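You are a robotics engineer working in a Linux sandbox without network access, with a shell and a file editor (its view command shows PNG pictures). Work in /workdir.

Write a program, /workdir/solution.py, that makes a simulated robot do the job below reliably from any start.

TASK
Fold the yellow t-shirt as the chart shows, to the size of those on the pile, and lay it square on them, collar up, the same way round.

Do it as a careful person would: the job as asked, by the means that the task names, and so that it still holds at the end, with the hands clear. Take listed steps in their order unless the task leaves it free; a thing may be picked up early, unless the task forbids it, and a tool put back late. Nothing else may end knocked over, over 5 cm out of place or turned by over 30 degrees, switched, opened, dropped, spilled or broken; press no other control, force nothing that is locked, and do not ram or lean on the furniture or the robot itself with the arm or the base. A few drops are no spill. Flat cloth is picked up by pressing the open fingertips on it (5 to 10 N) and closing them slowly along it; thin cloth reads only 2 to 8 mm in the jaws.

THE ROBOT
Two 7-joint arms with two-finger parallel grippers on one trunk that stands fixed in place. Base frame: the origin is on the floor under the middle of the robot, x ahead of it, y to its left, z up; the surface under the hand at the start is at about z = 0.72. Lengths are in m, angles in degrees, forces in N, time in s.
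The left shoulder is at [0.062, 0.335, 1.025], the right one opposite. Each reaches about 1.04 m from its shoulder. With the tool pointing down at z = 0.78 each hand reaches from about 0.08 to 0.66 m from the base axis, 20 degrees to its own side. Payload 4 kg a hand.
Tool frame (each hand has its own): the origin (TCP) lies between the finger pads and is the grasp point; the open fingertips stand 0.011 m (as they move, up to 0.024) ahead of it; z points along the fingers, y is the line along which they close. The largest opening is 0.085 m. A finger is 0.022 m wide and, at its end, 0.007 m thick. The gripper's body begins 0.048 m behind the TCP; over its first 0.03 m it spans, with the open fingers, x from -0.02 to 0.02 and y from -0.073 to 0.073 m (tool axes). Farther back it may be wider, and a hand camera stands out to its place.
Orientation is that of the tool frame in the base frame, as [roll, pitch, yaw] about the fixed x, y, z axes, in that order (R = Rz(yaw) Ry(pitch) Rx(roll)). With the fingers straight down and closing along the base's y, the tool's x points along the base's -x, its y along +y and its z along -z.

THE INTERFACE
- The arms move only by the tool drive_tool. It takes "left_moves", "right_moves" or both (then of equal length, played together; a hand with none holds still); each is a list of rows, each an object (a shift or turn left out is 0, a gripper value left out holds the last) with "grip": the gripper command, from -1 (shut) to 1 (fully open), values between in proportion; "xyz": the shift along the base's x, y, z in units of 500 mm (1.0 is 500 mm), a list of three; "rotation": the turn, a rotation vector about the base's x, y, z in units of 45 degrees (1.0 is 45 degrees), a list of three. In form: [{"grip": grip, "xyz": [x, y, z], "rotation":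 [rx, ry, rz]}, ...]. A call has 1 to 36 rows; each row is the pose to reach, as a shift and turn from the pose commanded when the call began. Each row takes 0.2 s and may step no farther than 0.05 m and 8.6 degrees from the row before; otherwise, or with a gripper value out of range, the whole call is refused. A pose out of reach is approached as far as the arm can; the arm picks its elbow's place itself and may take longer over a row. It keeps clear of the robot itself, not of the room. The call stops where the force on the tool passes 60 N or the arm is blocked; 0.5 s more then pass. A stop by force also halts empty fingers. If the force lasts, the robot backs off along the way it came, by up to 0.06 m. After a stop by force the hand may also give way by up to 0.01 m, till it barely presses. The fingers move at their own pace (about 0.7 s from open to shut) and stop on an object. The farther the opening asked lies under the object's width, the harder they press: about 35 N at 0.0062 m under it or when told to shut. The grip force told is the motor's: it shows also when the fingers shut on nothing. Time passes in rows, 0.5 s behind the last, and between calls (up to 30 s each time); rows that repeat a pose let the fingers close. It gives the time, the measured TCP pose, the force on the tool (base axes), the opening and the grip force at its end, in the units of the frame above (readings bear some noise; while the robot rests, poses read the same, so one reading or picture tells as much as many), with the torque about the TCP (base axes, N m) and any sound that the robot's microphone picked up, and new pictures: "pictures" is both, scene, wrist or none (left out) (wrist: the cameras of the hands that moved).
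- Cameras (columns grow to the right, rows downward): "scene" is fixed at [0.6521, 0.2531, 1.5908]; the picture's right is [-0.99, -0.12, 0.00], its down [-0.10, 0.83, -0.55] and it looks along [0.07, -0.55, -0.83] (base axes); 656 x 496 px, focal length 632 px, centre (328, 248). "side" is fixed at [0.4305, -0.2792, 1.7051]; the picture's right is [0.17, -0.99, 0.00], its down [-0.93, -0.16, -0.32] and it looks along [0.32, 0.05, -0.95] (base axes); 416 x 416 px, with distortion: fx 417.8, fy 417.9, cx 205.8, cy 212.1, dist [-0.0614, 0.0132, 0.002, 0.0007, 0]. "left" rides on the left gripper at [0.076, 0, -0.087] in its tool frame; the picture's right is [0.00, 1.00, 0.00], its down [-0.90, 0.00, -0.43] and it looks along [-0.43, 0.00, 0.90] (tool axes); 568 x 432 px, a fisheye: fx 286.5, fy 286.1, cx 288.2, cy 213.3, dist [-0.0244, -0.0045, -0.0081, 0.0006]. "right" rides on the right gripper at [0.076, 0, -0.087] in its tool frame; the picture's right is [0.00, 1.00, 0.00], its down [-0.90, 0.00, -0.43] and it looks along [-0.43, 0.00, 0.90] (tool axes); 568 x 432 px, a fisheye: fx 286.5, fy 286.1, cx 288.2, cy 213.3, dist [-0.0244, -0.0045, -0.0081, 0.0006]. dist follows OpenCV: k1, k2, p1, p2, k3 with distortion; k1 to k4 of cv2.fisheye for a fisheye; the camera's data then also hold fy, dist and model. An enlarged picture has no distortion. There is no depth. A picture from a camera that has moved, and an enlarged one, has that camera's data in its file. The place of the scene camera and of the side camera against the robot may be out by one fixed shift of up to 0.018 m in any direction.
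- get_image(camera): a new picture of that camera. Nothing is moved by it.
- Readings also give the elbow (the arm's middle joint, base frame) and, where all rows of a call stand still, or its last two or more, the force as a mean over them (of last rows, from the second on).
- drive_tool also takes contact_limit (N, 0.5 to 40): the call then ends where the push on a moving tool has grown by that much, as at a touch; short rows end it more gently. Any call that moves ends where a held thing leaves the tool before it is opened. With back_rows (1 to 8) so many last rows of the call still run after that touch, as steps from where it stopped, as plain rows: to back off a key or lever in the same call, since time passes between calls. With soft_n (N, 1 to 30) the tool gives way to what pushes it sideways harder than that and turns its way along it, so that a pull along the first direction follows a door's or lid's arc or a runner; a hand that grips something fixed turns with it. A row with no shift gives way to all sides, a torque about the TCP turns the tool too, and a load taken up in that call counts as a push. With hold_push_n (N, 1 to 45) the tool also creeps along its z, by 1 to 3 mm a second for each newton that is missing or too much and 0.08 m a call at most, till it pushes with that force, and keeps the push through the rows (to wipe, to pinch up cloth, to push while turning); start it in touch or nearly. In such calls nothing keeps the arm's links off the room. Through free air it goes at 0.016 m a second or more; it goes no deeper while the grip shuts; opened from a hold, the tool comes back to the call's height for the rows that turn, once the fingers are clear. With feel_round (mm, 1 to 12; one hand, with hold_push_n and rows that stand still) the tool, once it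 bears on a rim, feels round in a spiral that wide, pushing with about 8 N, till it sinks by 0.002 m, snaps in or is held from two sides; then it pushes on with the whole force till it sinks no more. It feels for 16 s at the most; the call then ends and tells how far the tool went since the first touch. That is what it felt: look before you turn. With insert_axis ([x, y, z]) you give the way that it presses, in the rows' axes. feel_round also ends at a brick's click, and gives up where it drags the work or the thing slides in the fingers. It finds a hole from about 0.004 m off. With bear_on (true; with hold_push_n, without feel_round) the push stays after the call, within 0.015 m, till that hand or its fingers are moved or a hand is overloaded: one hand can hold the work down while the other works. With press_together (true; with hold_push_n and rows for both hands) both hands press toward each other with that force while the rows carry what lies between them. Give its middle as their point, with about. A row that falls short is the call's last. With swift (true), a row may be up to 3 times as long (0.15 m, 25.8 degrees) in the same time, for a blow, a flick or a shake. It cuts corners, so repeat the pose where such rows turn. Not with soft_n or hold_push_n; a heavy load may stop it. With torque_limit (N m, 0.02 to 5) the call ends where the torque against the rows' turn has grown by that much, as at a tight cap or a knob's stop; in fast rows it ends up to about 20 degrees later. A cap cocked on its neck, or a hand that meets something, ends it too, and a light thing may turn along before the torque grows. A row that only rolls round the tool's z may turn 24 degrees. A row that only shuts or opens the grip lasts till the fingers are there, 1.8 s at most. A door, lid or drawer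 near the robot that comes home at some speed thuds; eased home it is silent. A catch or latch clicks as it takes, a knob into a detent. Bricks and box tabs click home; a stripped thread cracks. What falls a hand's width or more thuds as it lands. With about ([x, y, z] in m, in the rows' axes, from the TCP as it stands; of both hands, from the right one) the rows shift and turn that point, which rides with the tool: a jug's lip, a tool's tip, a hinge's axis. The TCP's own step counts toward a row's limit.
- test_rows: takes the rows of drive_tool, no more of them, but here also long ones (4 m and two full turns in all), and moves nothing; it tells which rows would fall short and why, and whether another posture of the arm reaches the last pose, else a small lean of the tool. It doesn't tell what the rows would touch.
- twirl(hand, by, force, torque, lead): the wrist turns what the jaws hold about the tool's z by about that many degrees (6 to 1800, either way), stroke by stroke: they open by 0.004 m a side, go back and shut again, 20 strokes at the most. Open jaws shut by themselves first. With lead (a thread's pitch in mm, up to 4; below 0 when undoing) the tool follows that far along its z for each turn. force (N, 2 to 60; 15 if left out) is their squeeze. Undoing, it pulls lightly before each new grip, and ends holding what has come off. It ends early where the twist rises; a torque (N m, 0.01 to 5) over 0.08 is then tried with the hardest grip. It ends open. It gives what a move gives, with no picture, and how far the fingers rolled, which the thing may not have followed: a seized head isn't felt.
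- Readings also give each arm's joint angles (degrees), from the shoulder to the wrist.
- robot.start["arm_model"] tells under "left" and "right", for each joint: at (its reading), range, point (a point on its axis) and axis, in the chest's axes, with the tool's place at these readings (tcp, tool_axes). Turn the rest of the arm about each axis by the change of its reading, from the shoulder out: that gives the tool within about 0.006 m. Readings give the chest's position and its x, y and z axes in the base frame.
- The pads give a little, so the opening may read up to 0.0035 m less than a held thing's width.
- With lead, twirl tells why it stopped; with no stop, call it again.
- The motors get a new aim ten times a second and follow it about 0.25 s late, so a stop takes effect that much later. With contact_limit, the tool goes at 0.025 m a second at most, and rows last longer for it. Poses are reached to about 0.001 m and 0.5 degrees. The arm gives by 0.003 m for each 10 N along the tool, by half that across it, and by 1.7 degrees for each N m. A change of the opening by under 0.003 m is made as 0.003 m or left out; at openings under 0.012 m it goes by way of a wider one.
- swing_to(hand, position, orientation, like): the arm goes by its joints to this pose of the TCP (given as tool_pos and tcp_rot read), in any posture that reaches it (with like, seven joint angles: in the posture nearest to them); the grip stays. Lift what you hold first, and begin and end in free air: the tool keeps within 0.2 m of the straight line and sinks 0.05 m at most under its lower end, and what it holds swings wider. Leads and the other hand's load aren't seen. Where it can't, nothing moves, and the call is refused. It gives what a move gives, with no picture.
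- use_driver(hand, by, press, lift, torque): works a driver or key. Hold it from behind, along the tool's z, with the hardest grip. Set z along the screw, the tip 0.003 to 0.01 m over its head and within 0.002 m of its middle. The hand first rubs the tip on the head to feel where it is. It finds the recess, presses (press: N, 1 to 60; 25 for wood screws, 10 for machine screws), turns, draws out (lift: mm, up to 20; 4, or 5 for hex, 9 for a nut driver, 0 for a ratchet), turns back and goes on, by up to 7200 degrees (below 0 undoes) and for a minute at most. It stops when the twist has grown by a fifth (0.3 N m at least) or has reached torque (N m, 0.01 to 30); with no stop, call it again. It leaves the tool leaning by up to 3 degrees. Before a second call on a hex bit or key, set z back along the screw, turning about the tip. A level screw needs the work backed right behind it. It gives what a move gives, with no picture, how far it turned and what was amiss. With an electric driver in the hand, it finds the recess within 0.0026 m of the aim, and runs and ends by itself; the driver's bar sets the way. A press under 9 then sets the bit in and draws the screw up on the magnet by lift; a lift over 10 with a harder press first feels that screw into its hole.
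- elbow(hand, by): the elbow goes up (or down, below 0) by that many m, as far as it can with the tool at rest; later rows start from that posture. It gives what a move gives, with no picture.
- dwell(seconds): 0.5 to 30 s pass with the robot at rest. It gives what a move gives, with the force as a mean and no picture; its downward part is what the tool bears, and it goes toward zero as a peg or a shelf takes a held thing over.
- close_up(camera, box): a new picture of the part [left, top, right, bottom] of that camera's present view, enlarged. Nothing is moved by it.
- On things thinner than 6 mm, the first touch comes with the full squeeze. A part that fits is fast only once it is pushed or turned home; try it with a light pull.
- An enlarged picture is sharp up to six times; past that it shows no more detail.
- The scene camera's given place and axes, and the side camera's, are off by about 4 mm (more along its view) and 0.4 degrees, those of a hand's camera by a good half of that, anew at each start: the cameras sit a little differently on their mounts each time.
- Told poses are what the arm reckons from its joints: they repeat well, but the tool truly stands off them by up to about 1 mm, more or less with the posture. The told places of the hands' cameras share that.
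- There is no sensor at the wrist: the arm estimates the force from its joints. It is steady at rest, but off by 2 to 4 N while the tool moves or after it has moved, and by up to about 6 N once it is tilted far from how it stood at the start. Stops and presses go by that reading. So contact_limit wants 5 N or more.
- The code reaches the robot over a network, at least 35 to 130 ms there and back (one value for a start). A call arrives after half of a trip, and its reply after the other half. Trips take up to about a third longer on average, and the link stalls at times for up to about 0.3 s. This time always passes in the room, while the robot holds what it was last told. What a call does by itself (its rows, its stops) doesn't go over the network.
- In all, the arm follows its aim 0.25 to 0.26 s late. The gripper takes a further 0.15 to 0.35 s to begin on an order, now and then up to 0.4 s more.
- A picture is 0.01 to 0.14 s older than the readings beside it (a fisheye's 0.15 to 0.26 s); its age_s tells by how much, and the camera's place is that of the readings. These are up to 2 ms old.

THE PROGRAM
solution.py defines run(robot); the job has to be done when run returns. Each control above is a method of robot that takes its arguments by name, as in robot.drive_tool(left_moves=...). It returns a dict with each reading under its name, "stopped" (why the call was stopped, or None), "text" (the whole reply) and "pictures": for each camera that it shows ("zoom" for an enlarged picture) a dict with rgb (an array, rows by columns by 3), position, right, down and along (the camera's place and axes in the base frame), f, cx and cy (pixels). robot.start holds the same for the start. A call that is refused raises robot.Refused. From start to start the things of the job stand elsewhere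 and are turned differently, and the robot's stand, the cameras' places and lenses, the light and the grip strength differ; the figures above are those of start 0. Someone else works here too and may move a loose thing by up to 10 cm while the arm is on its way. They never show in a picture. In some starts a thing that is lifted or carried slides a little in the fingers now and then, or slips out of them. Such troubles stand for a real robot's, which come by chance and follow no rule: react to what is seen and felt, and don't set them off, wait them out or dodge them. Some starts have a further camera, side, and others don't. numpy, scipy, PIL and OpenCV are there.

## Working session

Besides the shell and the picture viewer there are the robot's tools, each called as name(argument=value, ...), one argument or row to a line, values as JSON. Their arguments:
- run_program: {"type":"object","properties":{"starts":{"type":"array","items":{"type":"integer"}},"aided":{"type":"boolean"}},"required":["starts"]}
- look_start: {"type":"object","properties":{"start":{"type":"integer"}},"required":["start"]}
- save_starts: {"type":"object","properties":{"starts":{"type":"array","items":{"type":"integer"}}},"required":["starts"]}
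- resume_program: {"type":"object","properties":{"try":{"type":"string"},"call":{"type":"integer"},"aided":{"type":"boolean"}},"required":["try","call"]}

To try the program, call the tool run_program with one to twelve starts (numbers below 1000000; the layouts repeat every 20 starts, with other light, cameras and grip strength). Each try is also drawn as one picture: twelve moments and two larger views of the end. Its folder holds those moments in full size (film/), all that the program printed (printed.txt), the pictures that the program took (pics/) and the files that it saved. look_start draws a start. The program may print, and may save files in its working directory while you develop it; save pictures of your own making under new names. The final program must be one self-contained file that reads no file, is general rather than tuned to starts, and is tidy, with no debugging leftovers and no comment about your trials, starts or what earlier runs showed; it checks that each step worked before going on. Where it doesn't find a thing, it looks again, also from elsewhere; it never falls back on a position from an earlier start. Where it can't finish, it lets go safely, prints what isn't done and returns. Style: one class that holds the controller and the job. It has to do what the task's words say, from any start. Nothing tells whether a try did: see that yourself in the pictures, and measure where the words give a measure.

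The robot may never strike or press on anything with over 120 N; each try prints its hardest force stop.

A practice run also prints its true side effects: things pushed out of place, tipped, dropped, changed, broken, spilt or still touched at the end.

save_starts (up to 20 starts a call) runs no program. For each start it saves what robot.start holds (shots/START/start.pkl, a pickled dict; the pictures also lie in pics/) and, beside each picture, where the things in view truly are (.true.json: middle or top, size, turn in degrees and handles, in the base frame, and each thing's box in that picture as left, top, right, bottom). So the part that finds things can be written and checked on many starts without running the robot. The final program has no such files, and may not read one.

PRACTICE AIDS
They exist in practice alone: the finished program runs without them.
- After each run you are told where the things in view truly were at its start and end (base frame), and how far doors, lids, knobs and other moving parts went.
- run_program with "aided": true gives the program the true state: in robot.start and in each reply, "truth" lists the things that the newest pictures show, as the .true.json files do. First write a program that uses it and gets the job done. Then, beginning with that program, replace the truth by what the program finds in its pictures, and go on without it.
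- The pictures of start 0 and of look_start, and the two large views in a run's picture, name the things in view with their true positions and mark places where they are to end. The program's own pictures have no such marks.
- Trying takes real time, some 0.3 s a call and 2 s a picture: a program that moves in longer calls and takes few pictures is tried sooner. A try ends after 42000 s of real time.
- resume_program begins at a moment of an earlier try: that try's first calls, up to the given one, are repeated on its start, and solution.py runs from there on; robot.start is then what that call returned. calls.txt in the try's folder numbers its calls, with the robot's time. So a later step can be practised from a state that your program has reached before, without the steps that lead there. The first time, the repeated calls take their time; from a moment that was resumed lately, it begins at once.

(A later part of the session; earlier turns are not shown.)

View /workdir/pics/layouts.png

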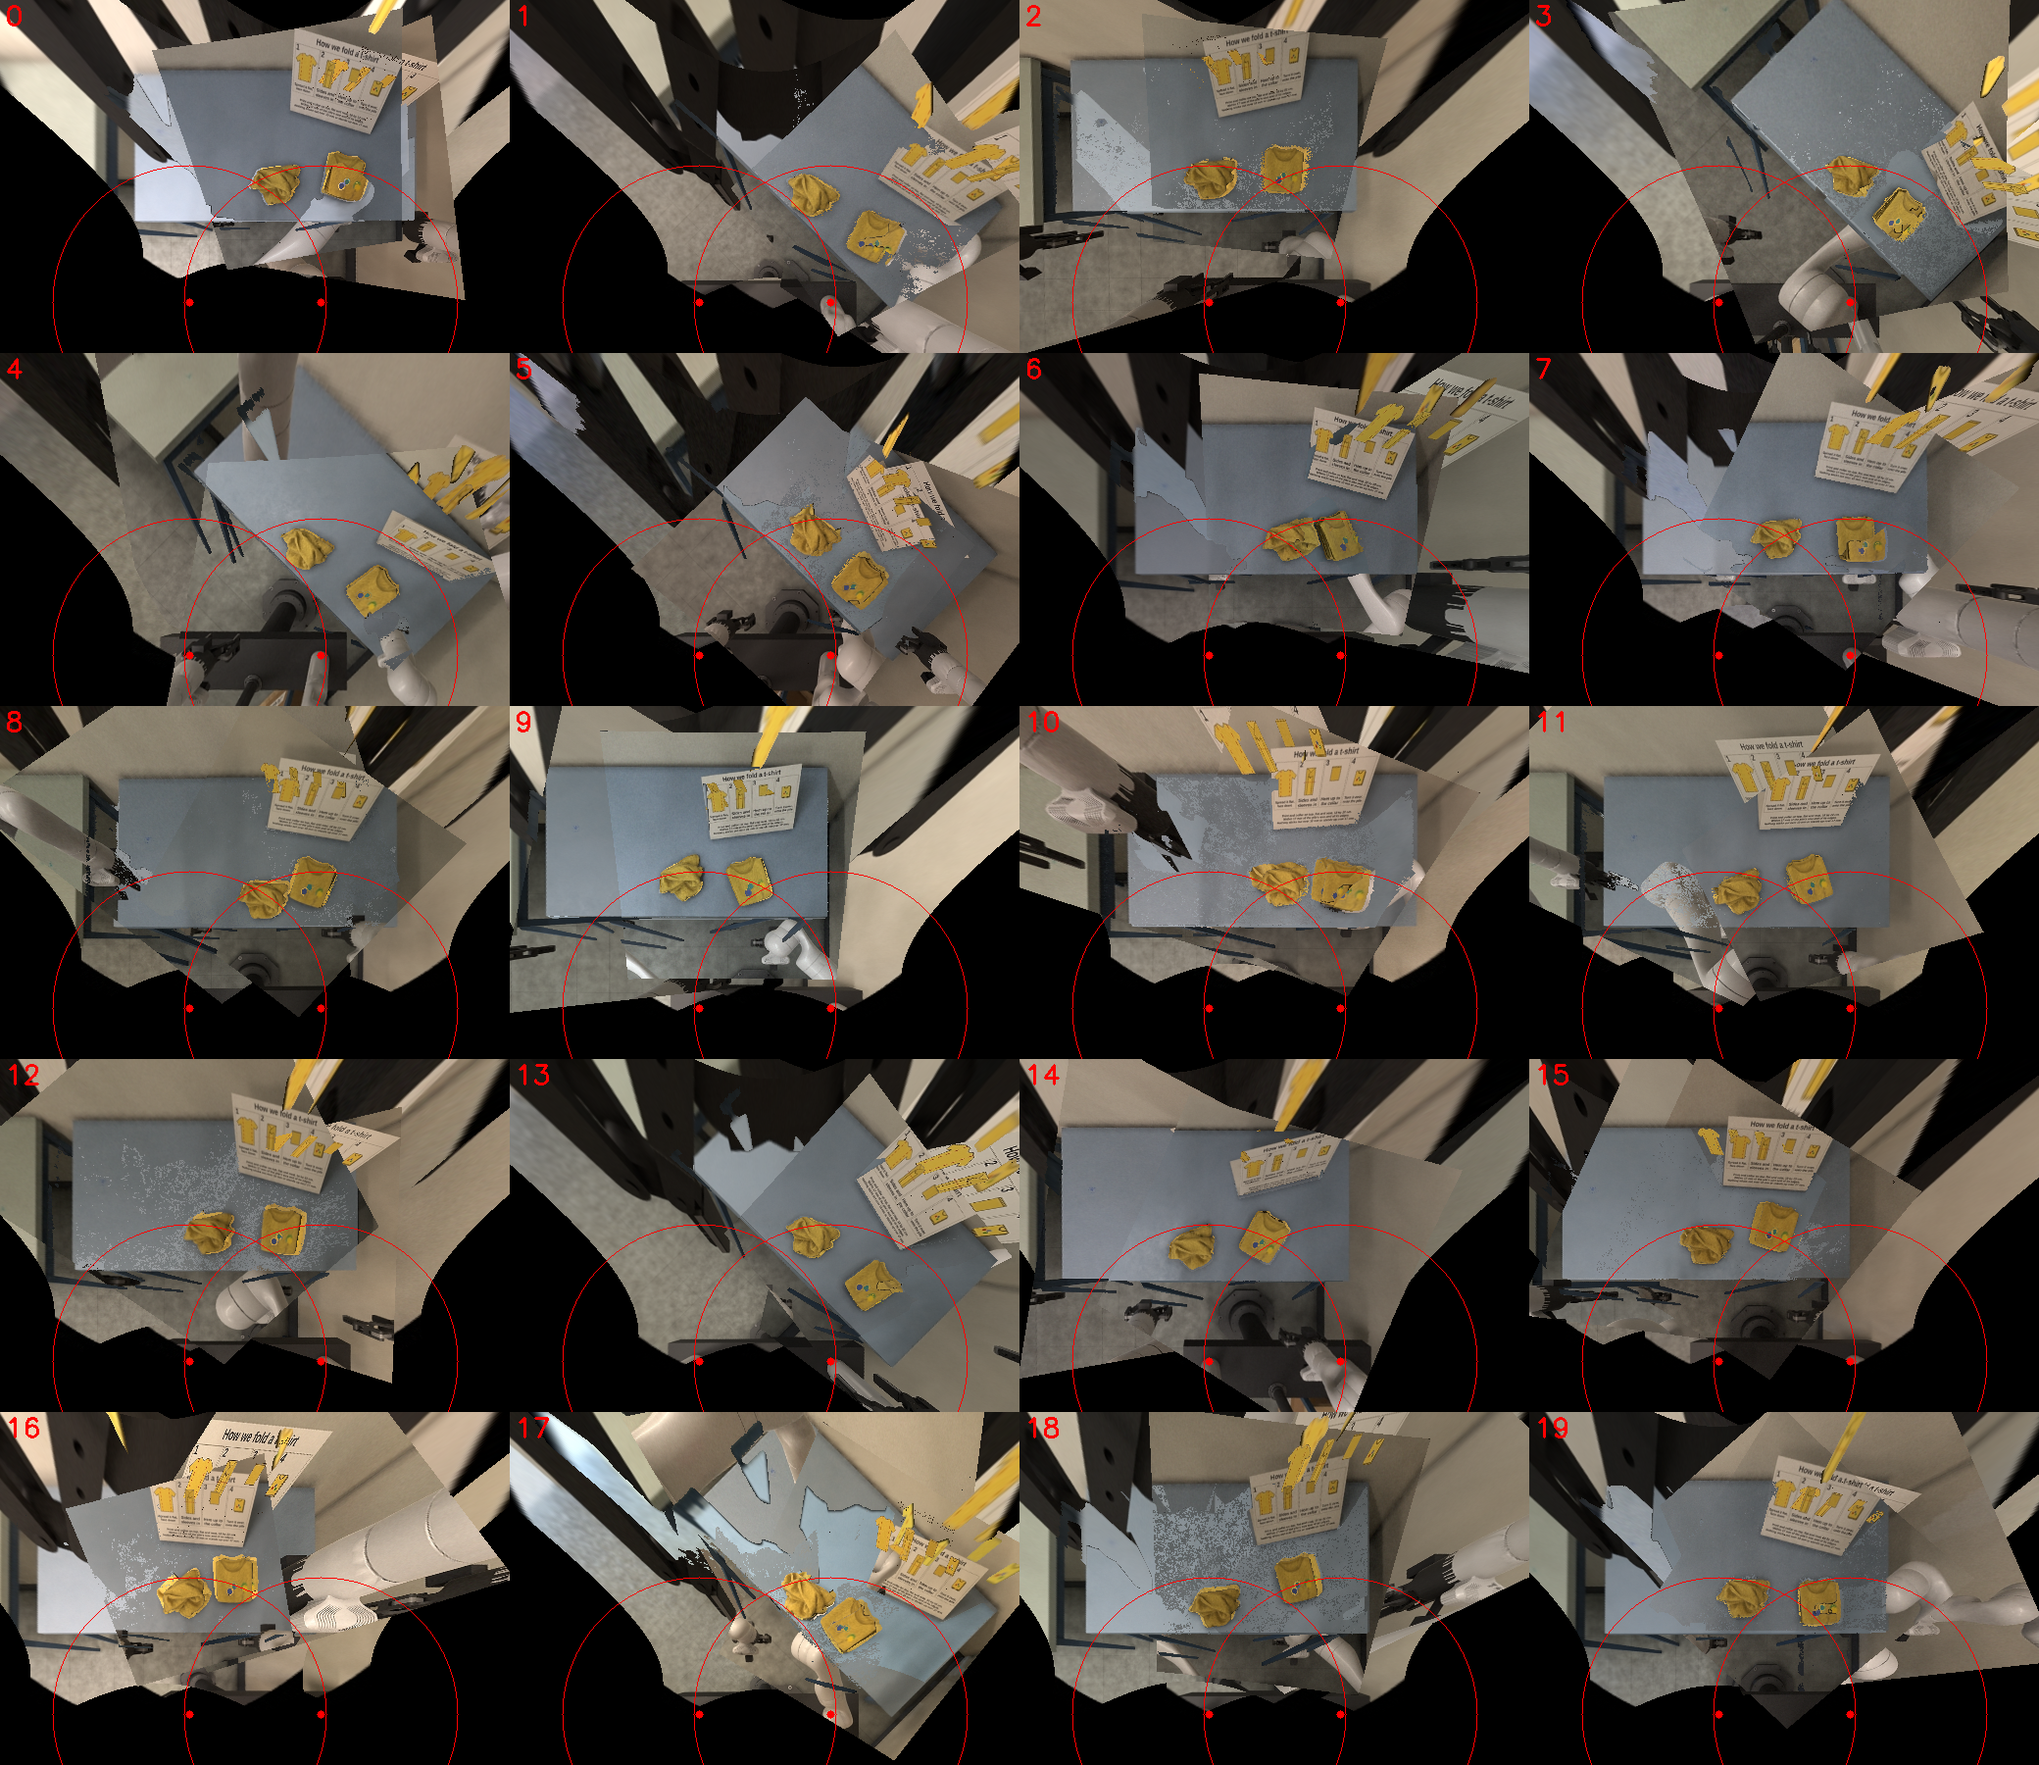

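```bash
mkdir -p /workdir/dev; cd /workdir; cat > dev/base.py <<'E'
import time, pickle, math
import numpy as np, cv2
from scipy.spatial.transform import Rotation as Rot, Slerp

def rpy(a): return Rot.from_euler('xyz', a, degrees=True)
def unit(v):
    v=np.asarray(v,float); return v/np.linalg.norm(v)
def frame(z,y):
    z=unit(z); y=np.asarray(y,float); y=unit(y-z*(y@z)); return Rot.from_matrix(np.column_stack([np.cross(y,z),y,z]))
def down(yaw=0,tilt=0,toward=0):
    """fingers down, closing along base y turned by yaw; leaning so that the fingers point toward the heading 'toward'"""
    R=Rot.from_euler('z',yaw,degrees=True)*frame([0,0,-1],[0,1,0])
    t=math.radians(toward); ax=np.array([math.sin(t),-math.cos(t),0])
    return Rot.from_rotvec(ax*math.radians(tilt))*R

class Dev:
    def __init__(s,robot):
        s.r=robot; s.last=robot.start; s.n=0
        s.p={h:np.array(s.last[h+'_tool_pos']) for h in('left','right')}
        s.R={h:rpy(s.last[h+'_tcp_rot']) for h in('left','right')}
        s.g={h:(1.0 if s.last[h+'_grip_width']>0.08 else -1.0 if s.last[h+'_gripper_force']>5 else s.last[h+'_grip_width']/0.0425-1) for h in('left','right')}
    def sync(s,h):
        s.p[h]=np.array(s.last[h+'_tool_pos']); s.R[h]=rpy(s.last[h+'_tcp_rot'])
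    def rep(s,tag,hs):
        o=s.last
        print(tag,'t=%.1f'%o['clock'],'stop',o['stopped'],*[f"| {h} p{o[h+'_tool_pos']} r{o[h+'_tcp_rot']} F{o[h+'_ft_force']} w{o[h+'_grip_width']} gf{o[h+'_gripper_force']}" for h in hs],flush=True)
    def rows(s,tracks,tag='',**kw):
        """tracks: hand -> list of (p,R,g)"""
        n=max(len(t) for t in tracks.values())
        pics=kw.pop('pictures',None)
        for i in range(0,n,36):
            a={}
            for h,t in tracks.items():
                t=(t+[t[-1]]*n)[:n][i:i+36]
                a[h+'_moves']=[dict(grip=float(g),xyz=((p-s.p[h])/0.5).tolist(),rotation=((R*s.R[h].inv()).as_rotvec()/(math.pi/4)).tolist()) for p,R,g in t]
                tracks[h]=tracks[h]
            t0=time.time()
            if pics and i+36>=n: a['pictures']=pics
            s.last=s.r.drive_tool(**a,**kw); s.n+=1
            for h,t in tracks.items():
                p,R,g=(t+[t[-1]]*n)[:n][i:i+36][-1]
                s.p[h],s.R[h],s.g[h]=np.array(p),R,g
                if s.last['stopped'] or 'hold_push_n' in kw or np.linalg.norm(p-s.last[h+'_tool_pos'])>0.01: s.sync(h)
            s.rep('%s [%d rows %.1fs]'%(tag,len(a[h+'_moves']),time.time()-t0),tracks)
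            if s.last['stopped']: print(s.last['text'][:400]); break
        return s.last
    def path(s,h,wps,step=0.04,ang=8.0):
        out=[];p,R,g=s.p[h],s.R[h],s.g[h]
        for w in wps:
            w=list(w)+[None]*3
            p1=p if w[0] is None else np.array(w[0],float); R1=R if w[1] is None else w[1]; g1=g if w[2] is None else w[2]
            rv=(R1*R.inv()).as_rotvec()
            n=w[3] or max(1,math.ceil(np.linalg.norm(p1-p)/step),math.ceil(np.degrees(np.linalg.norm(rv))/ang))
            for k in range(1,n+1): out.append((p+(p1-p)*k/n,Rot.from_rotvec(rv*k/n)*R,g+(g1-g)*k/n))
            p,R,g=p1,R1,g1
        return out
    def go(s,h,*wps,step=0.04,tag='go',**kw): return s.rows({h:s.path(h,wps,step)},tag,**kw)
    def go2(s,L,Rr,step=0.04,tag='go2',**kw):
        tl,tr=[],[]; sv={h:(s.p[h],s.R[h],s.g[h]) for h in s.p}
        for a,b in zip(L,Rr):
            n=max(len(s.path('left',[a],step)),len(s.path('right',[b],step)))
            for h,w,t in(('left',a,tl),('right',b,tr)):
                t+=s.path(h,[(list(w)+[None]*3)[:3]+[n]],step); s.p[h],s.R[h],s.g[h]=t[-1]
        for h in sv: s.p[h],s.R[h],s.g[h]=sv[h]
        return s.rows({'left':tl,'right':tr},tag,**kw)
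    def snap(s,cam,name=None):
        t0=time.time(); o=s.r.get_image(camera=cam); p=o['pictures'][cam]
        print('snap',cam,name,'%.1fs'%(time.time()-t0),[t for t in o.get('truth',[]) if 'lies_open' in t] if isinstance(o.get('truth',[]),list) else o.get('truth'))
        return p
E
cat > dev/mk.sh <<'E'
#!/bin/bash
cat /workdir/dev/base.py "$@" > /workdir/solution.py
E
chmod +x dev/mk.sh
cat > dev/e1.py <<'E'

def run(robot):
    import os; print(os.getcwd(), os.listdir('.'), robot.start.keys())
    d=Dev(robot)
    print(robot.start.get('truth'))
    d.go2([([0.62,0.033,0.98],down(0,10,-25))],[([0.45,-0.35,1.0],down(0))])
    d.snap('left')
    d.go('left',([0.66,0.033,0.81],))
    d.go('left',([0.66,0.033,0.755],),contact_limit=6)
    print(d.last['text'])
    d.snap('left')
    d.go('left',(None,None,-1,5),(None,None,-1,2))
    print(d.last['text'])
    d.go('left',([0.62,0.05,1.0],),([0.60,0.1,1.22],down(0,40,-20)))
    print(d.last['text'])
    d.snap('left'); d.snap('scene'); d.snap('side')
    d.go('right',([0.40,-0.25,0.95],down(50,65,55)))
    d.snap('right')
    print(robot.dwell(seconds=3)['text'])
    d.snap('right')
E
dev/mk.sh dev/e1.py
```

```text
(no output)
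```

run_program(
  starts=[7],
  aided=true,
)

```text
start 7: the program ran to its end; ended at 20 s after 14 calls; force stops 0; side effects: print tee is still touched; picture: runs/003_start7/film.png
truly, at the start (base frame, m): yellow t-shirt middle [0.659, 0.033, 0.746], its own corners (two of the hem, then the upper outer ends) [[0.675, 0.024, 0.721], [0.651, 0.086, 0.721], [0.635, 0.125, 0.725], [0.712, -0.05, 0.721]], the middle of its top edge [0.676, 0.147, 0.721], 24% lying open; folded yellow t-shirt middle [0.645, -0.344, 0.751], turned -88.0 degrees; folded yellow t-shirt middle [0.656, -0.351, 0.73], turned -90.0 degrees
truly, at the end (base frame, m): yellow t-shirt middle [0.62, 0.089, 1.184], its own corners (two of the hem, then the upper outer ends) [[0.635, 0.086, 1.189], [0.644, 0.083, 1.129], [0.619, 0.115, 1.119], [0.671, 0.058, 1.149]], the middle of its top edge [0.663, 0.154, 1.119], 14% lying open; folded yellow t-shirt middle [0.645, -0.344, 0.751], turned -88.0 degrees; folded yellow t-shirt middle [0.656, -0.351, 0.73], turned -90.0 degrees
.636, 0.086, 1.189], [0.644, 0.082, 1.129], [0.619, 0.114, 1.119], [0.671, 0.059, 1.149]], 'lies_open': 0.13, 'neck': [0.665, 0.151, 1.118]}]
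snap scene None 3.1s [{'name': 'yellow t-shirt', 'centre': [0.62, 0.089, 1.184], 'corners': [[0.676, 0.156, 1.164], [0.533, 0.106, 1.129], [0.551, 0.038, 1.167], [0.695, 0.028, 1.16]], 'top_z': 1.257, 'own_corners': [[0.635, 0.086, 1.189], [0.646, 0.087, 1.129], [0.619, 0.117, 1.12], [0.67, 0.058, 1.149]], 'lies_open': 0.14, 'neck': [0.662, 0.157, 1.119]}]
snap side None 2.8s [{'name': 'yellow t-shirt', 'centre': [0.62, 0.089, 1.184], 'corners': [[0.676, 0.155, 1.163], [0.527, 0.093, 1.134], [0.551, 0.038, 1.166], [0.696, 0.028, 1.161]], 'top_z': 1.257, 'own_corners': [[0.635, 0.086, 1.189], [0.645, 0.087, 1.129], [0.619, 0.118, 1.12], [0.671, 0.058, 1.15]], 'lies_open': 0.14, 'neck': [0.66, 0.158, 1.12]}]
go [11 rows 81.0s] t=16.6 stop None | right p[0.4002, -0.2502, 0.9496] r[170.0, 64.7, -136.1] F[-0.2, 0.9, -0.5] w0.0853 gf0.1
snap right None 3.1s [{'name': 'yellow t-shirt', 'centre': [0.62, 0.089, 1.184], 'corners': [[0.677, 0.155, 1.163], [0.533, 0.106, 1.128], [0.551, 0.038, 1.167], [0.696, 0.029, 1.16]], 'top_z': 1.257, 'own_corners': [[0.635, 0.086, 1.189], [0.644, 0.083, 1.13], [0.619, 0.116, 1.12], [0.671, 0.059, 1.149]], 'lies_open': 0.14, 'neck': [0.662, 0.154, 1.119]}]
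clock: 20.2
left_tool_pos: [0.5999, 0.1004, 1.2202]
left_tcp_rot: [-164.2, 37.0, -174.6]
left_ft_force: [-1.5, -1.2, -0.4]
left_mean force: [-1.41, -1.2, -0.39]
left_ft_torque: [0.24, -0.11, 0.05]
left_grip_width: 0.0155
left_gripper_force: 31.1
left_joint angles: [-7.4, 14.4, -43.4, 75.1, 20.9, 55.9, 142.6]
left_elbow: [0.1581, 0.35, 1.433]
right_tool_pos: [0.4001, -0.2502, 0.9498]
right_tcp_rot: [169.9, 64.5, -136.3]
right_ft_force: [-0.8, 0.9, -0.7]
right_mean force: [-0.78, 0.86, -0.76]
right_ft_torque: [-0.18, -0.26, 0.08]
right_grip_width: 0.0853
right_gripper_force: 0.0
right_joint angles: [-87.1, 79.2, -94.0, 144.1, 85.9, 18.8, 169.1]
right_elbow: [0.0679, -0.7421, 1.1099]
chest position: [0.0001, 0.0001, 1.0249]
chest axes: [[1.0, 0.0, 0.0], [0.0, 1.0, 0.0], [0.0, 0.0, 1.0]]
snap right None 3.6s [{'name': 'yellow t-shirt', 'centre': [0.62, 0.089, 1.184], 'corners': [[0.677, 0.155, 1.163], [0.533, 0.106, 1.128], [0.551, 0.038, 1.166], [0.696, 0.029, 1.16]], 'top_z': 1.257, 'own_corners': [[0.635, 0.086, 1.189], [0.644, 0.083, 1.129], [0.619, 0.115, 1.119], [0.671, 0.058, 1.149]], 'lies_open': 0.14, 'neck': [0.663, 0.154, 1.119]}]
```

```bash
cd /workdir; ls -R runs/003_start7; cat runs/003_start7/calls.txt; cut -c1-330 runs/003_start7/printed.txt | grep -v -E '^(right_|chest|left_(tcp|elbow|ft_t))'
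```

```text
runs/003_start7:
calls.txt
film
film.png
pics
printed.txt
solution.py

runs/003_start7/film:
00_0s.png
01_0s.png
02_6s.png
03_6s.png
04_14s.png
05_14s.png
06_14s.png
07_14s.png
08_20s.png
09_20s.png
10_20s.png
11_20s.png

runs/003_start7/pics:
000_left.json
000_left.png
000_right.json
000_right.png
000_scene.json
000_scene.png
000_side.json
000_side.png
002_left.json
002_left.png
006_left.json
006_left.png
010_left.json
010_left.png
011_scene.json
011_scene.png
012_side.json
012_side.png
014_right.json
014_right.png
017_right.json
017_right.png
1 1.6 s drive_tool
2 1.6 s get_image
3 3.2 s drive_tool
4 5.9 s drive_tool
5 6.0 s get_image
6 10.5 s drive_tool
7 13.7 s drive_tool
8 13.7 s get_image
9 13.8 s get_image
10 13.8 s get_image
11 16.6 s drive_tool
12 16.7 s get_image
13 20.2 s dwell
14 20.3 s get_image
/workdir/runs/003_start7 ['.link', 'solution.py', 'printed.txt', 'pics'] dict_keys(['stopped', 'text', 'clock', 'left_tool_pos', 'left_tcp_rot', 'left_ft_force', 'left_ft_torque', 'left_grip_width', 'left_gripper_force', 'left_joint angles', 'left_elbow', 'right_tool_pos', 'right_tcp_rot', 'right_ft_force', 'right_ft_torque', 'r
[{'name': 'yellow t-shirt', 'centre': [0.659, 0.033, 0.746], 'corners': [[0.709, 0.136, 0.728], [0.554, 0.086, 0.725], [0.584, -0.035, 0.751], [0.742, -0.073, 0.727]], 'top_z': 0.793, 'own_corners': [[0.675, 0.024, 0.721], [0.651, 0.086, 0.721], [0.635, 0.125, 0.725], [0.712, -0.05, 0.721]], 'lies_open': 0.24, 'neck': [0.676, 0.
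go2 [5 rows 4.5s] t=1.6 stop None | left p[0.6204, 0.0329, 0.9796] r[-175.8, 8.9, -179.6] F[-0.7, -1.2, 0.2] w0.0853 gf0.0 | right p[0.4497, -0.3502, 0.9997] r[179.9, 0.1, -179.9] F[-0.9, 0.7, -0.2] w0.0853 gf0.1
snap left None 2.0s [{'name': 'yellow t-shirt', 'centre': [0.659, 0.033, 0.746], 'corners': [[0.709, 0.136, 0.728], [0.554, 0.086, 0.725], [0.584, -0.035, 0.751], [0.742, -0.073, 0.727]], 'top_z': 0.793, 'own_corners': [[0.675, 0.024, 0.721], [0.651, 0.086, 0.721], [0.635, 0.125, 0.725], [0.712, -0.05, 0.721]], 'lies_open': 0.24
go [5 rows 4.3s] t=3.2 stop None | left p[0.66, 0.0328, 0.811] r[-175.6, 9.0, -179.7] F[-2.0, 0.1, -1.0] w0.0853 gf0.0
go [2 rows 39.2s] t=5.9 stop None | left p[0.6598, 0.0333, 0.7554] r[-175.6, 9.0, -179.6] F[0.7, 0.4, 1.3] w0.0853 gf0.4
clock: 5.9
left_tool_pos: [0.6598, 0.0333, 0.7554]
left_ft_force: [0.7, 0.4, 1.3]
left_grip_width: 0.0853
left_gripper_force: 0.4
left_joint angles: [13.2, 62.6, -29.4, 66.0, 35.0, 49.2, 132.6]
left joints allow a turn about the tool's z of: [50.0, -360.0]
snap left None 4.5s [{'name': 'yellow t-shirt', 'centre': [0.659, 0.033, 0.738], 'corners': [[0.71, 0.136, 0.728], [0.556, 0.085, 0.725], [0.583, -0.029, 0.744], [0.749, -0.071, 0.723]], 'top_z': 0.775, 'own_corners': [[0.675, 0.024, 0.721], [0.65, 0.086, 0.721], [0.635, 0.125, 0.725], [0.712, -0.05, 0.721]], 'lies_open': 0.25, 
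go [7 rows 156.9s] t=10.5 stop None | left p[0.6617, 0.0332, 0.7613] r[-175.6, 9.4, -179.8] F[-0.4, 0.1, 7.5] w0.016 gf32.9
clock: 10.5
left_tool_pos: [0.6617, 0.0332, 0.7613]
left_ft_force: [-0.4, 0.1, 7.5]
left_mean force: [0.0, 0.89, 5.54]
left_grip_width: 0.016
left_gripper_force: 32.9
left_joint angles: [13.1, 62.2, -29.5, 65.8, 35.0, 49.6, 132.8]
left joints allow a turn about the tool's z of: [50.0, -360.0]
go [13 rows 100.3s] t=13.7 stop None | left p[0.6, 0.1005, 1.2197] r[-164.2, 37.0, -174.6] F[-0.7, -1.5, -1.4] w0.0155 gf30.7
clock: 13.7
left_tool_pos: [0.6, 0.1005, 1.2197]
left_ft_force: [-0.7, -1.5, -1.4]
left_grip_width: 0.0155
left_gripper_force: 30.7
left_joint angles: [-7.3, 14.4, -43.3, 75.1, 21.0, 55.9, 142.6]
left joints allow a turn about the tool's z of: [60.0, -330.0]
snap left None 3.7s [{'name': 'yellow t-shirt', 'centre': [0.62, 0.089, 1.183], 'corners': [[0.678, 0.154, 1.163], [0.526, 0.093, 1.134], [0.557, 0.036, 1.176], [0.697, 0.03, 1.159]], 'top_z': 1.256, 'own_corners': [[0.636, 0.086, 1.189], [0.644, 0.082, 1.129], [0.619, 0.114, 1.119], [0.671, 0.059, 1.149]], 'lies_open': 0.13, 'n
snap scene None 3.1s [{'name': 'yellow t-shirt', 'centre': [0.62, 0.089, 1.184], 'corners': [[0.676, 0.156, 1.164], [0.533, 0.106, 1.129], [0.551, 0.038, 1.167], [0.695, 0.028, 1.16]], 'top_z': 1.257, 'own_corners': [[0.635, 0.086, 1.189], [0.646, 0.087, 1.129], [0.619, 0.117, 1.12], [0.67, 0.058, 1.149]], 'lies_open': 0.14, 'ne
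snap side None 2.8s [{'name': 'yellow t-shirt', 'centre': [0.62, 0.089, 1.184], 'corners': [[0.676, 0.155, 1.163], [0.527, 0.093, 1.134], [0.551, 0.038, 1.166], [0.696, 0.028, 1.161]], 'top_z': 1.257, 'own_corners': [[0.635, 0.086, 1.189], [0.645, 0.087, 1.129], [0.619, 0.118, 1.12], [0.671, 0.058, 1.15]], 'lies_open': 0.14, 'ne
go [11 rows 81.0s] t=16.6 stop None | right p[0.4002, -0.2502, 0.9496] r[170.0, 64.7, -136.1] F[-0.2, 0.9, -0.5] w0.0853 gf0.1
snap right None 3.1s [{'name': 'yellow t-shirt', 'centre': [0.62, 0.089, 1.184], 'corners': [[0.677, 0.155, 1.163], [0.533, 0.106, 1.128], [0.551, 0.038, 1.167], [0.696, 0.029, 1.16]], 'top_z': 1.257, 'own_corners': [[0.635, 0.086, 1.189], [0.644, 0.083, 1.13], [0.619, 0.116, 1.12], [0.671, 0.059, 1.149]], 'lies_open': 0.14, 'ne
clock: 20.2
left_tool_pos: [0.5999, 0.1004, 1.2202]
left_ft_force: [-1.5, -1.2, -0.4]
left_mean force: [-1.41, -1.2, -0.39]
left_grip_width: 0.0155
left_gripper_force: 31.1
left_joint angles: [-7.4, 14.4, -43.4, 75.1, 20.9, 55.9, 142.6]
snap right None 3.6s [{'name': 'yellow t-shirt', 'centre': [0.62, 0.089, 1.184], 'corners': [[0.677, 0.155, 1.163], [0.533, 0.106, 1.128], [0.551, 0.038, 1.166], [0.696, 0.029, 1.16]], 'top_z': 1.257, 'own_corners': [[0.635, 0.086, 1.189], [0.644, 0.083, 1.129], [0.619, 0.115, 1.119], [0.671, 0.058, 1.149]], 'lies_open': 0.14, '
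```

View /workdir/runs/003_start7/film.png

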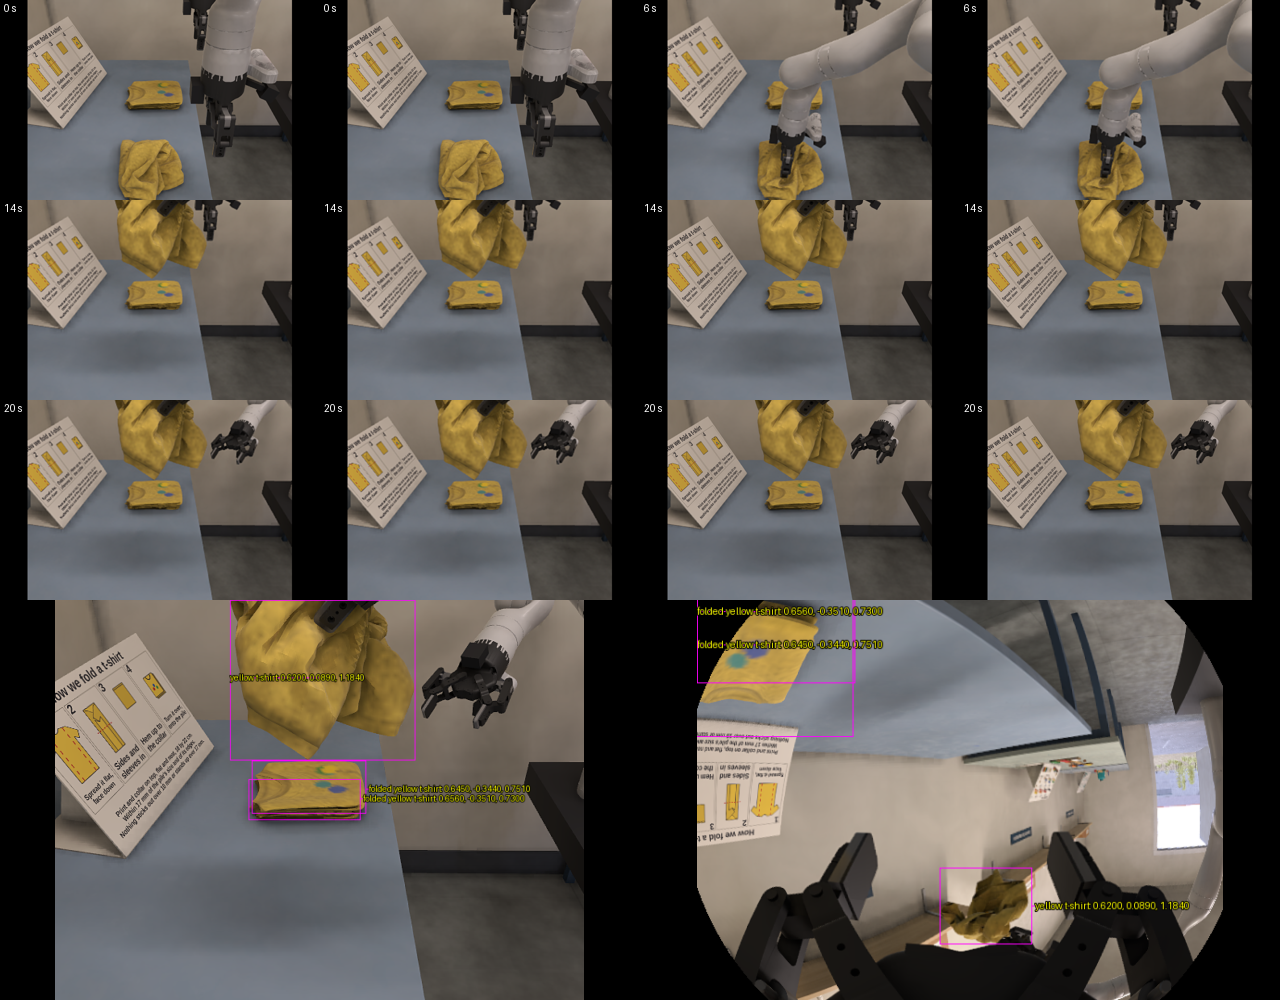

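```bash
cd /workdir; python3 - <<'E'
import cv2,numpy as np
a=cv2.imread('runs/003_start7/pics/002_left.png'); b=cv2.imread('runs/003_start7/pics/010_left.png'); c=cv2.imread('runs/003_start7/pics/011_scene.png')[:432,:568]; d=cv2.imread('runs/003_start7/pics/006_left.png')
cv2.imwrite('pics/a.png',cv2.resize(np.vstack([np.hstack([a,d]),np.hstack([b,c])]),None,fx=1.5,fy=1.5,interpolation=cv2.INTER_CUBIC))
import mujoco; print(mujoco.__version__)
E
lscpu | head -20
```

```text
3.10.0bash: lscpu: command not found
```

View /workdir/pics/a.png

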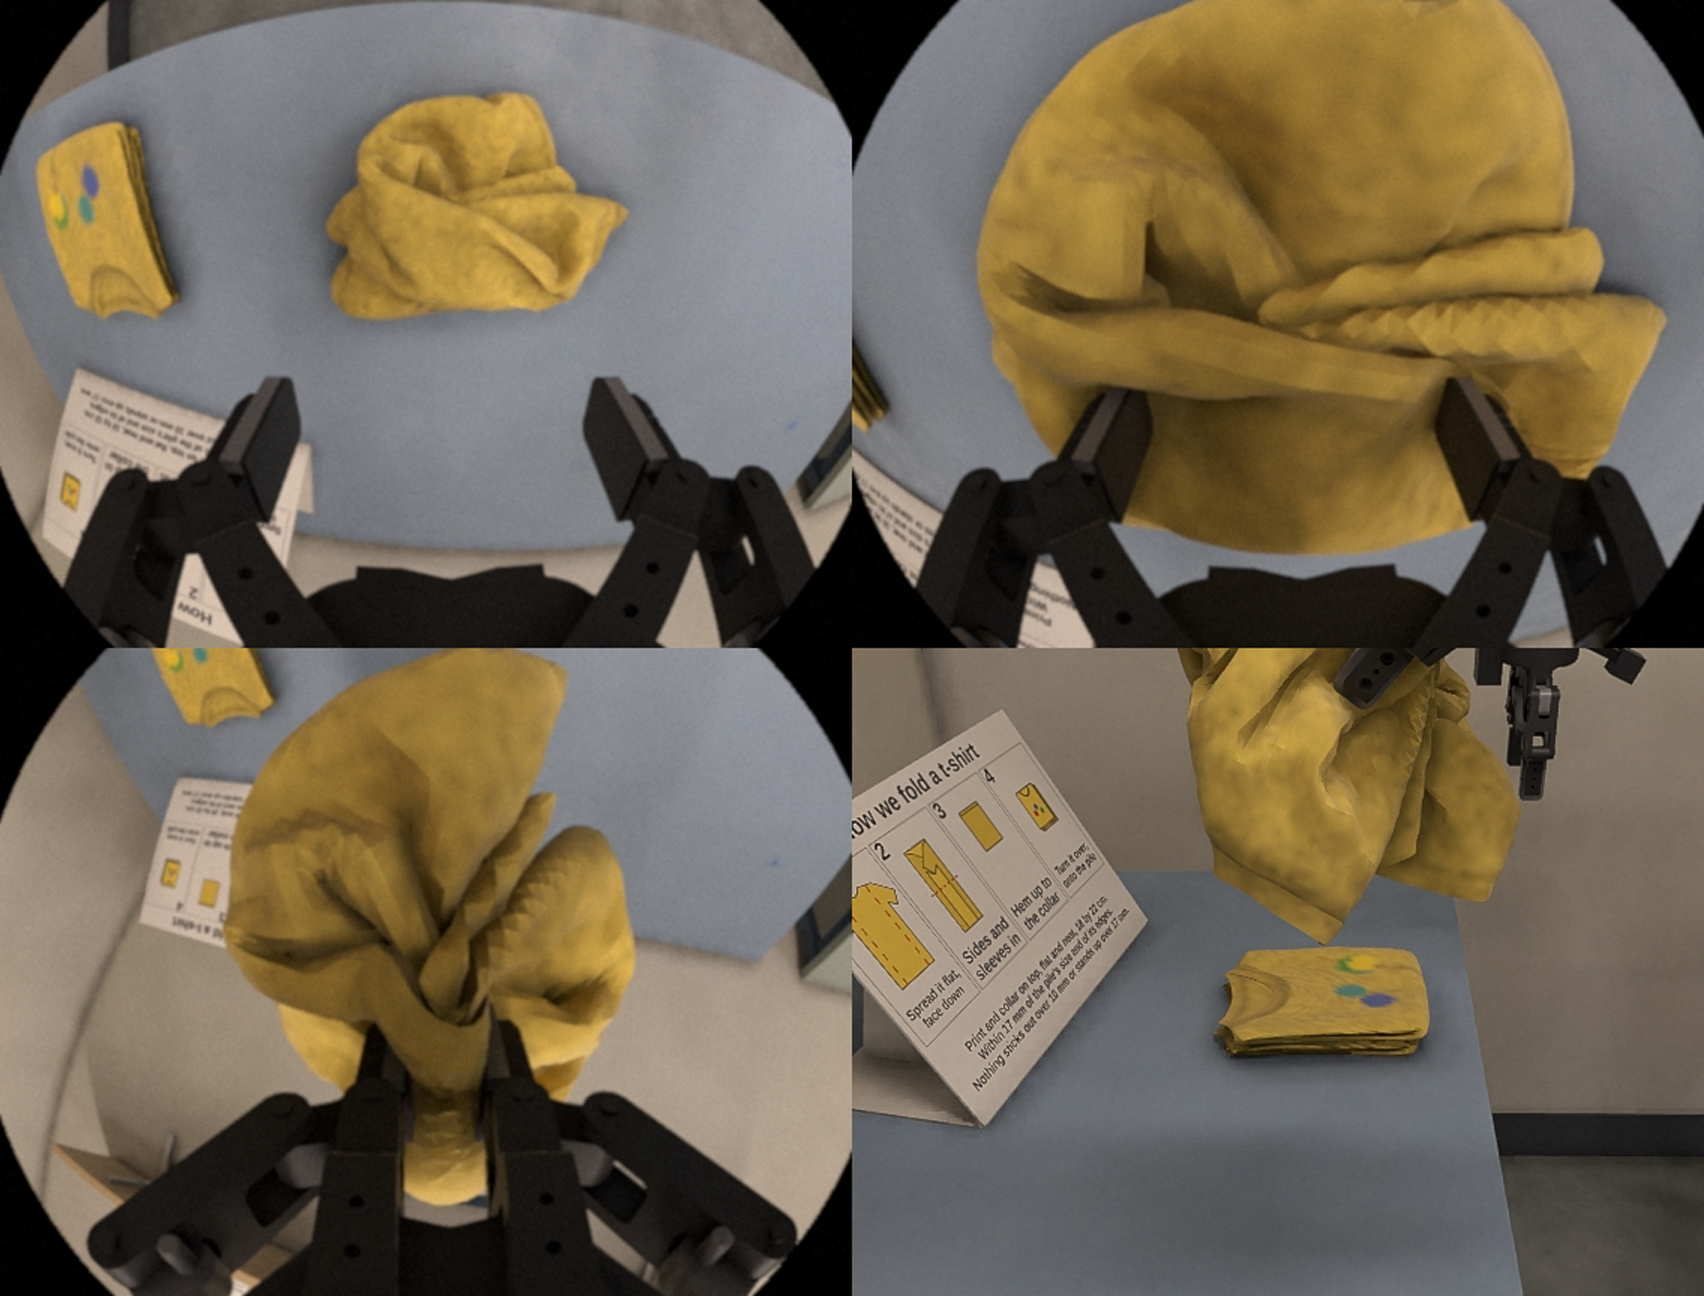

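```bash
cd /workdir; cat >> dev/base.py <<'E'

SH={'left':np.array([0.06,0.33,1.025]),'right':np.array([0.06,-0.33,1.025])}
def hd(a): return np.array([math.cos(math.radians(a)),math.sin(math.radians(a)),0.0])
UP=np.array([0,0,1.0])
def aim(heading,tilt=0):
    """camera side toward heading; fingers lean toward heading by tilt"""
    t=math.radians(tilt); z=hd(heading)*math.sin(t)-UP*math.cos(t); x=hd(heading)*math.cos(t)+UP*math.sin(t)
    return frame(z,np.cross(z,x))
def wrist(h,p,R): return np.linalg.norm(np.asarray(p)-0.3094*R.apply([0,0,1])-SH[h])
def bearing(h,p): return math.degrees(math.atan2(p[1]-SH[h][1],p[0]-SH[h][0]))
def fit(h,p,heading=None,t0=0,lim=0.69):
    if heading is None: heading=bearing(h,p)
    for t in range(t0,90,2):
        if wrist(h,p,aim(heading,t))<lim: break
    return aim(heading,t)
def tip(w): return float(np.interp(w,[0,0.02,0.04,0.06,0.085],[0.0245,0.024,0.0222,0.0188,0.011]))
def gw(w): return w/0.0425-1
def campose(pos,heading,pitch):
    """tcp pose for a camera at pos that looks pitch degrees up from straight down toward heading"""
    R=aim(heading,pitch+25.4); return np.array(pos)-R.apply([0.076,0,-0.087]),R
def unwind(d):
    tr={}
    for h in('left','right'):
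        j7=d.last[h+'_joint angles'][6]; s=1 if h=='left' else -1
        tr[h]=[(d.p[h],d.R[h]*Rot.from_euler('z',-s*j7*k/7,degrees=True),1.0) for k in range(1,8)]
    d.rows(tr,'unwind')
def joints(d): print('   J',d.last['left_joint angles'],d.last['left_elbow'],d.last['right_joint angles'],d.last['right_elbow'])
def pinch_path(d,h,xy,R,w,press=0.002,ztab=0.72,n=6):
    z=R.apply([0,0,1]); x=R.apply([1,0,0]); low=abs(x[2])*0.011
    def at(w,dz): return np.array([xy[0],xy[1],ztab+low+dz])-z*tip(w)
    return [(at(w,0.09),R,gw(w)),(at(w,0.02),R,gw(w)),(at(w,-press),R,gw(w),3)],[(at(w*(1-k/n),-press)+[0,0,0.0002*(k%2)],R,gw(w*(1-k/n)),1) for k in range(1,n+1)]+[(at(0,-press+0.0003*k),R,-1,1) for k in range(1,4)]
def start_no():
    import os,re
    return int(re.search(r'start(\d+)',os.getcwd()).group(1))
def shirt(o): return [t for t in o['truth'] if 'lies_open' in t][0]
E
cat > dev/e2.py <<'E'

def run(robot):
    n=start_no(); print('WALL',time.strftime('%H:%M:%S'),n)
    d=Dev(robot); T=shirt(robot.start); c=np.array(T['centre'])
    unwind(d); joints(d)
    if n%20!=7:
        a=math.degrees(math.atan2(c[1],c[0]))
        pl,pr=d.p['left'],d.p['right']
        d.go2([campose([pl[0]+0.08,pl[1],1.25],bearing('left',pl),15)],[campose([pr[0]+0.08,pr[1],1.25],bearing('right',pr),15)]); joints(d)
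        d.snap('left'); d.snap('right'); d.snap('scene')
        p=robot.close_up(camera='left',box=[184,60,384,212])['pictures']['zoom']; print({k:(v if k!='rgb' else v.shape) for k,v in p.items()})
        print('WALL',time.strftime('%H:%M:%S')); return
    v=n//20
    neck=np.array(T['neck']); slv=np.array(T['corners'][3])
    def grab(h,xy,R,w):
        a,b=pinch_path(d,h,xy,R,w); d.go(h,*a,tag='down'); joints(d); d.snap(h); d.go(h,*b,tag='shut')
    if v in(0,1):
        d.go('right',campose([0.50,-0.38,1.1],60,60))
        if v==0: grab('left',neck[:2]+[0.002,-0.012],aim(0,12),0.05)
        else: grab('left',neck[:2]+[0.003,-0.018],aim(-80,0),0.05)
        d.go('left',([0.66,0.12,0.9],),([0.64,0.10,1.25],aim(-20,50)),step=0.045); joints(d)
        d.snap('right'); d.snap('scene')
        d.go('left',([0.64,-0.05,1.12],aim(-20,35)),([0.64,0.05,0.97],aim(-20,20)),([0.64,0.22,0.80],aim(-10,10)),([0.64,0.36,0.76],),(d.p['left']*0+[0.64,0.37,0.765],None,gw(0.04),3),campose([0.55,0.15,1.2],-10,12),step=0.045)
        d.snap('left')
    if v==2:
        d.go('left',campose([0.50,0.38,1.1],-60,60))
        grab('right',slv[:2]+[-0.012,0.014],fit('right',[0.73,-0.06,0.74],35),0.05)
        d.go('right',([0.70,-0.05,0.9],),([0.64,-0.02,1.28],aim(20,55)),step=0.045); joints(d)
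        d.snap('left'); d.snap('scene')
        d.go('right',([0.64,0.25,1.15],aim(35,55)),([0.64,0.2,1.0],aim(30,40)),([0.64,0.0,0.80],aim(20,15)),([0.64,-0.14,0.76],),([0.64,-0.15,0.765],None,gw(0.04),3),campose([0.55,0.0,1.2],10,12),step=0.045)
        d.snap('right')
    if v==3:
        grab('left',neck[:2]+[0.002,-0.012],aim(0,12),0.05)
        grab('right',slv[:2]+[-0.012,0.014],fit('right',[0.73,-0.06,0.74],20),0.05)
        d.go2([([0.66,0.15,0.9],aim(0,20)),([0.62,0.2,1.2],aim(0,45))],[([0.68,-0.07,0.9],aim(0,25)),([0.62,-0.06,1.2],aim(0,45))],step=0.045); joints(d)
        d.snap('scene'); d.snap('side');d.snap('left')
        d.go2([([0.80,0.2,1.1],aim(0,45)),([0.72,0.2,0.9],aim(0,25)),([0.55,0.2,0.77],aim(0,10)),([0.545,0.2,0.765],None,gw(0.04),3),campose([0.55,0.12,1.2],0,18)],
              [([0.80,-0.06,1.1],aim(0,45)),([0.72,-0.06,0.9],aim(0,25)),([0.55,-0.06,0.77],aim(0,10)),([0.545,-0.06,0.765],None,gw(0.04),3),campose([0.5,-0.3,1.2],0,18)],step=0.045)
        d.snap('left')
    print('WALL',time.strftime('%H:%M:%S'))
E
dev/mk.sh dev/e2.py; python3 -c "import solution"
```

```text
(no output)
```

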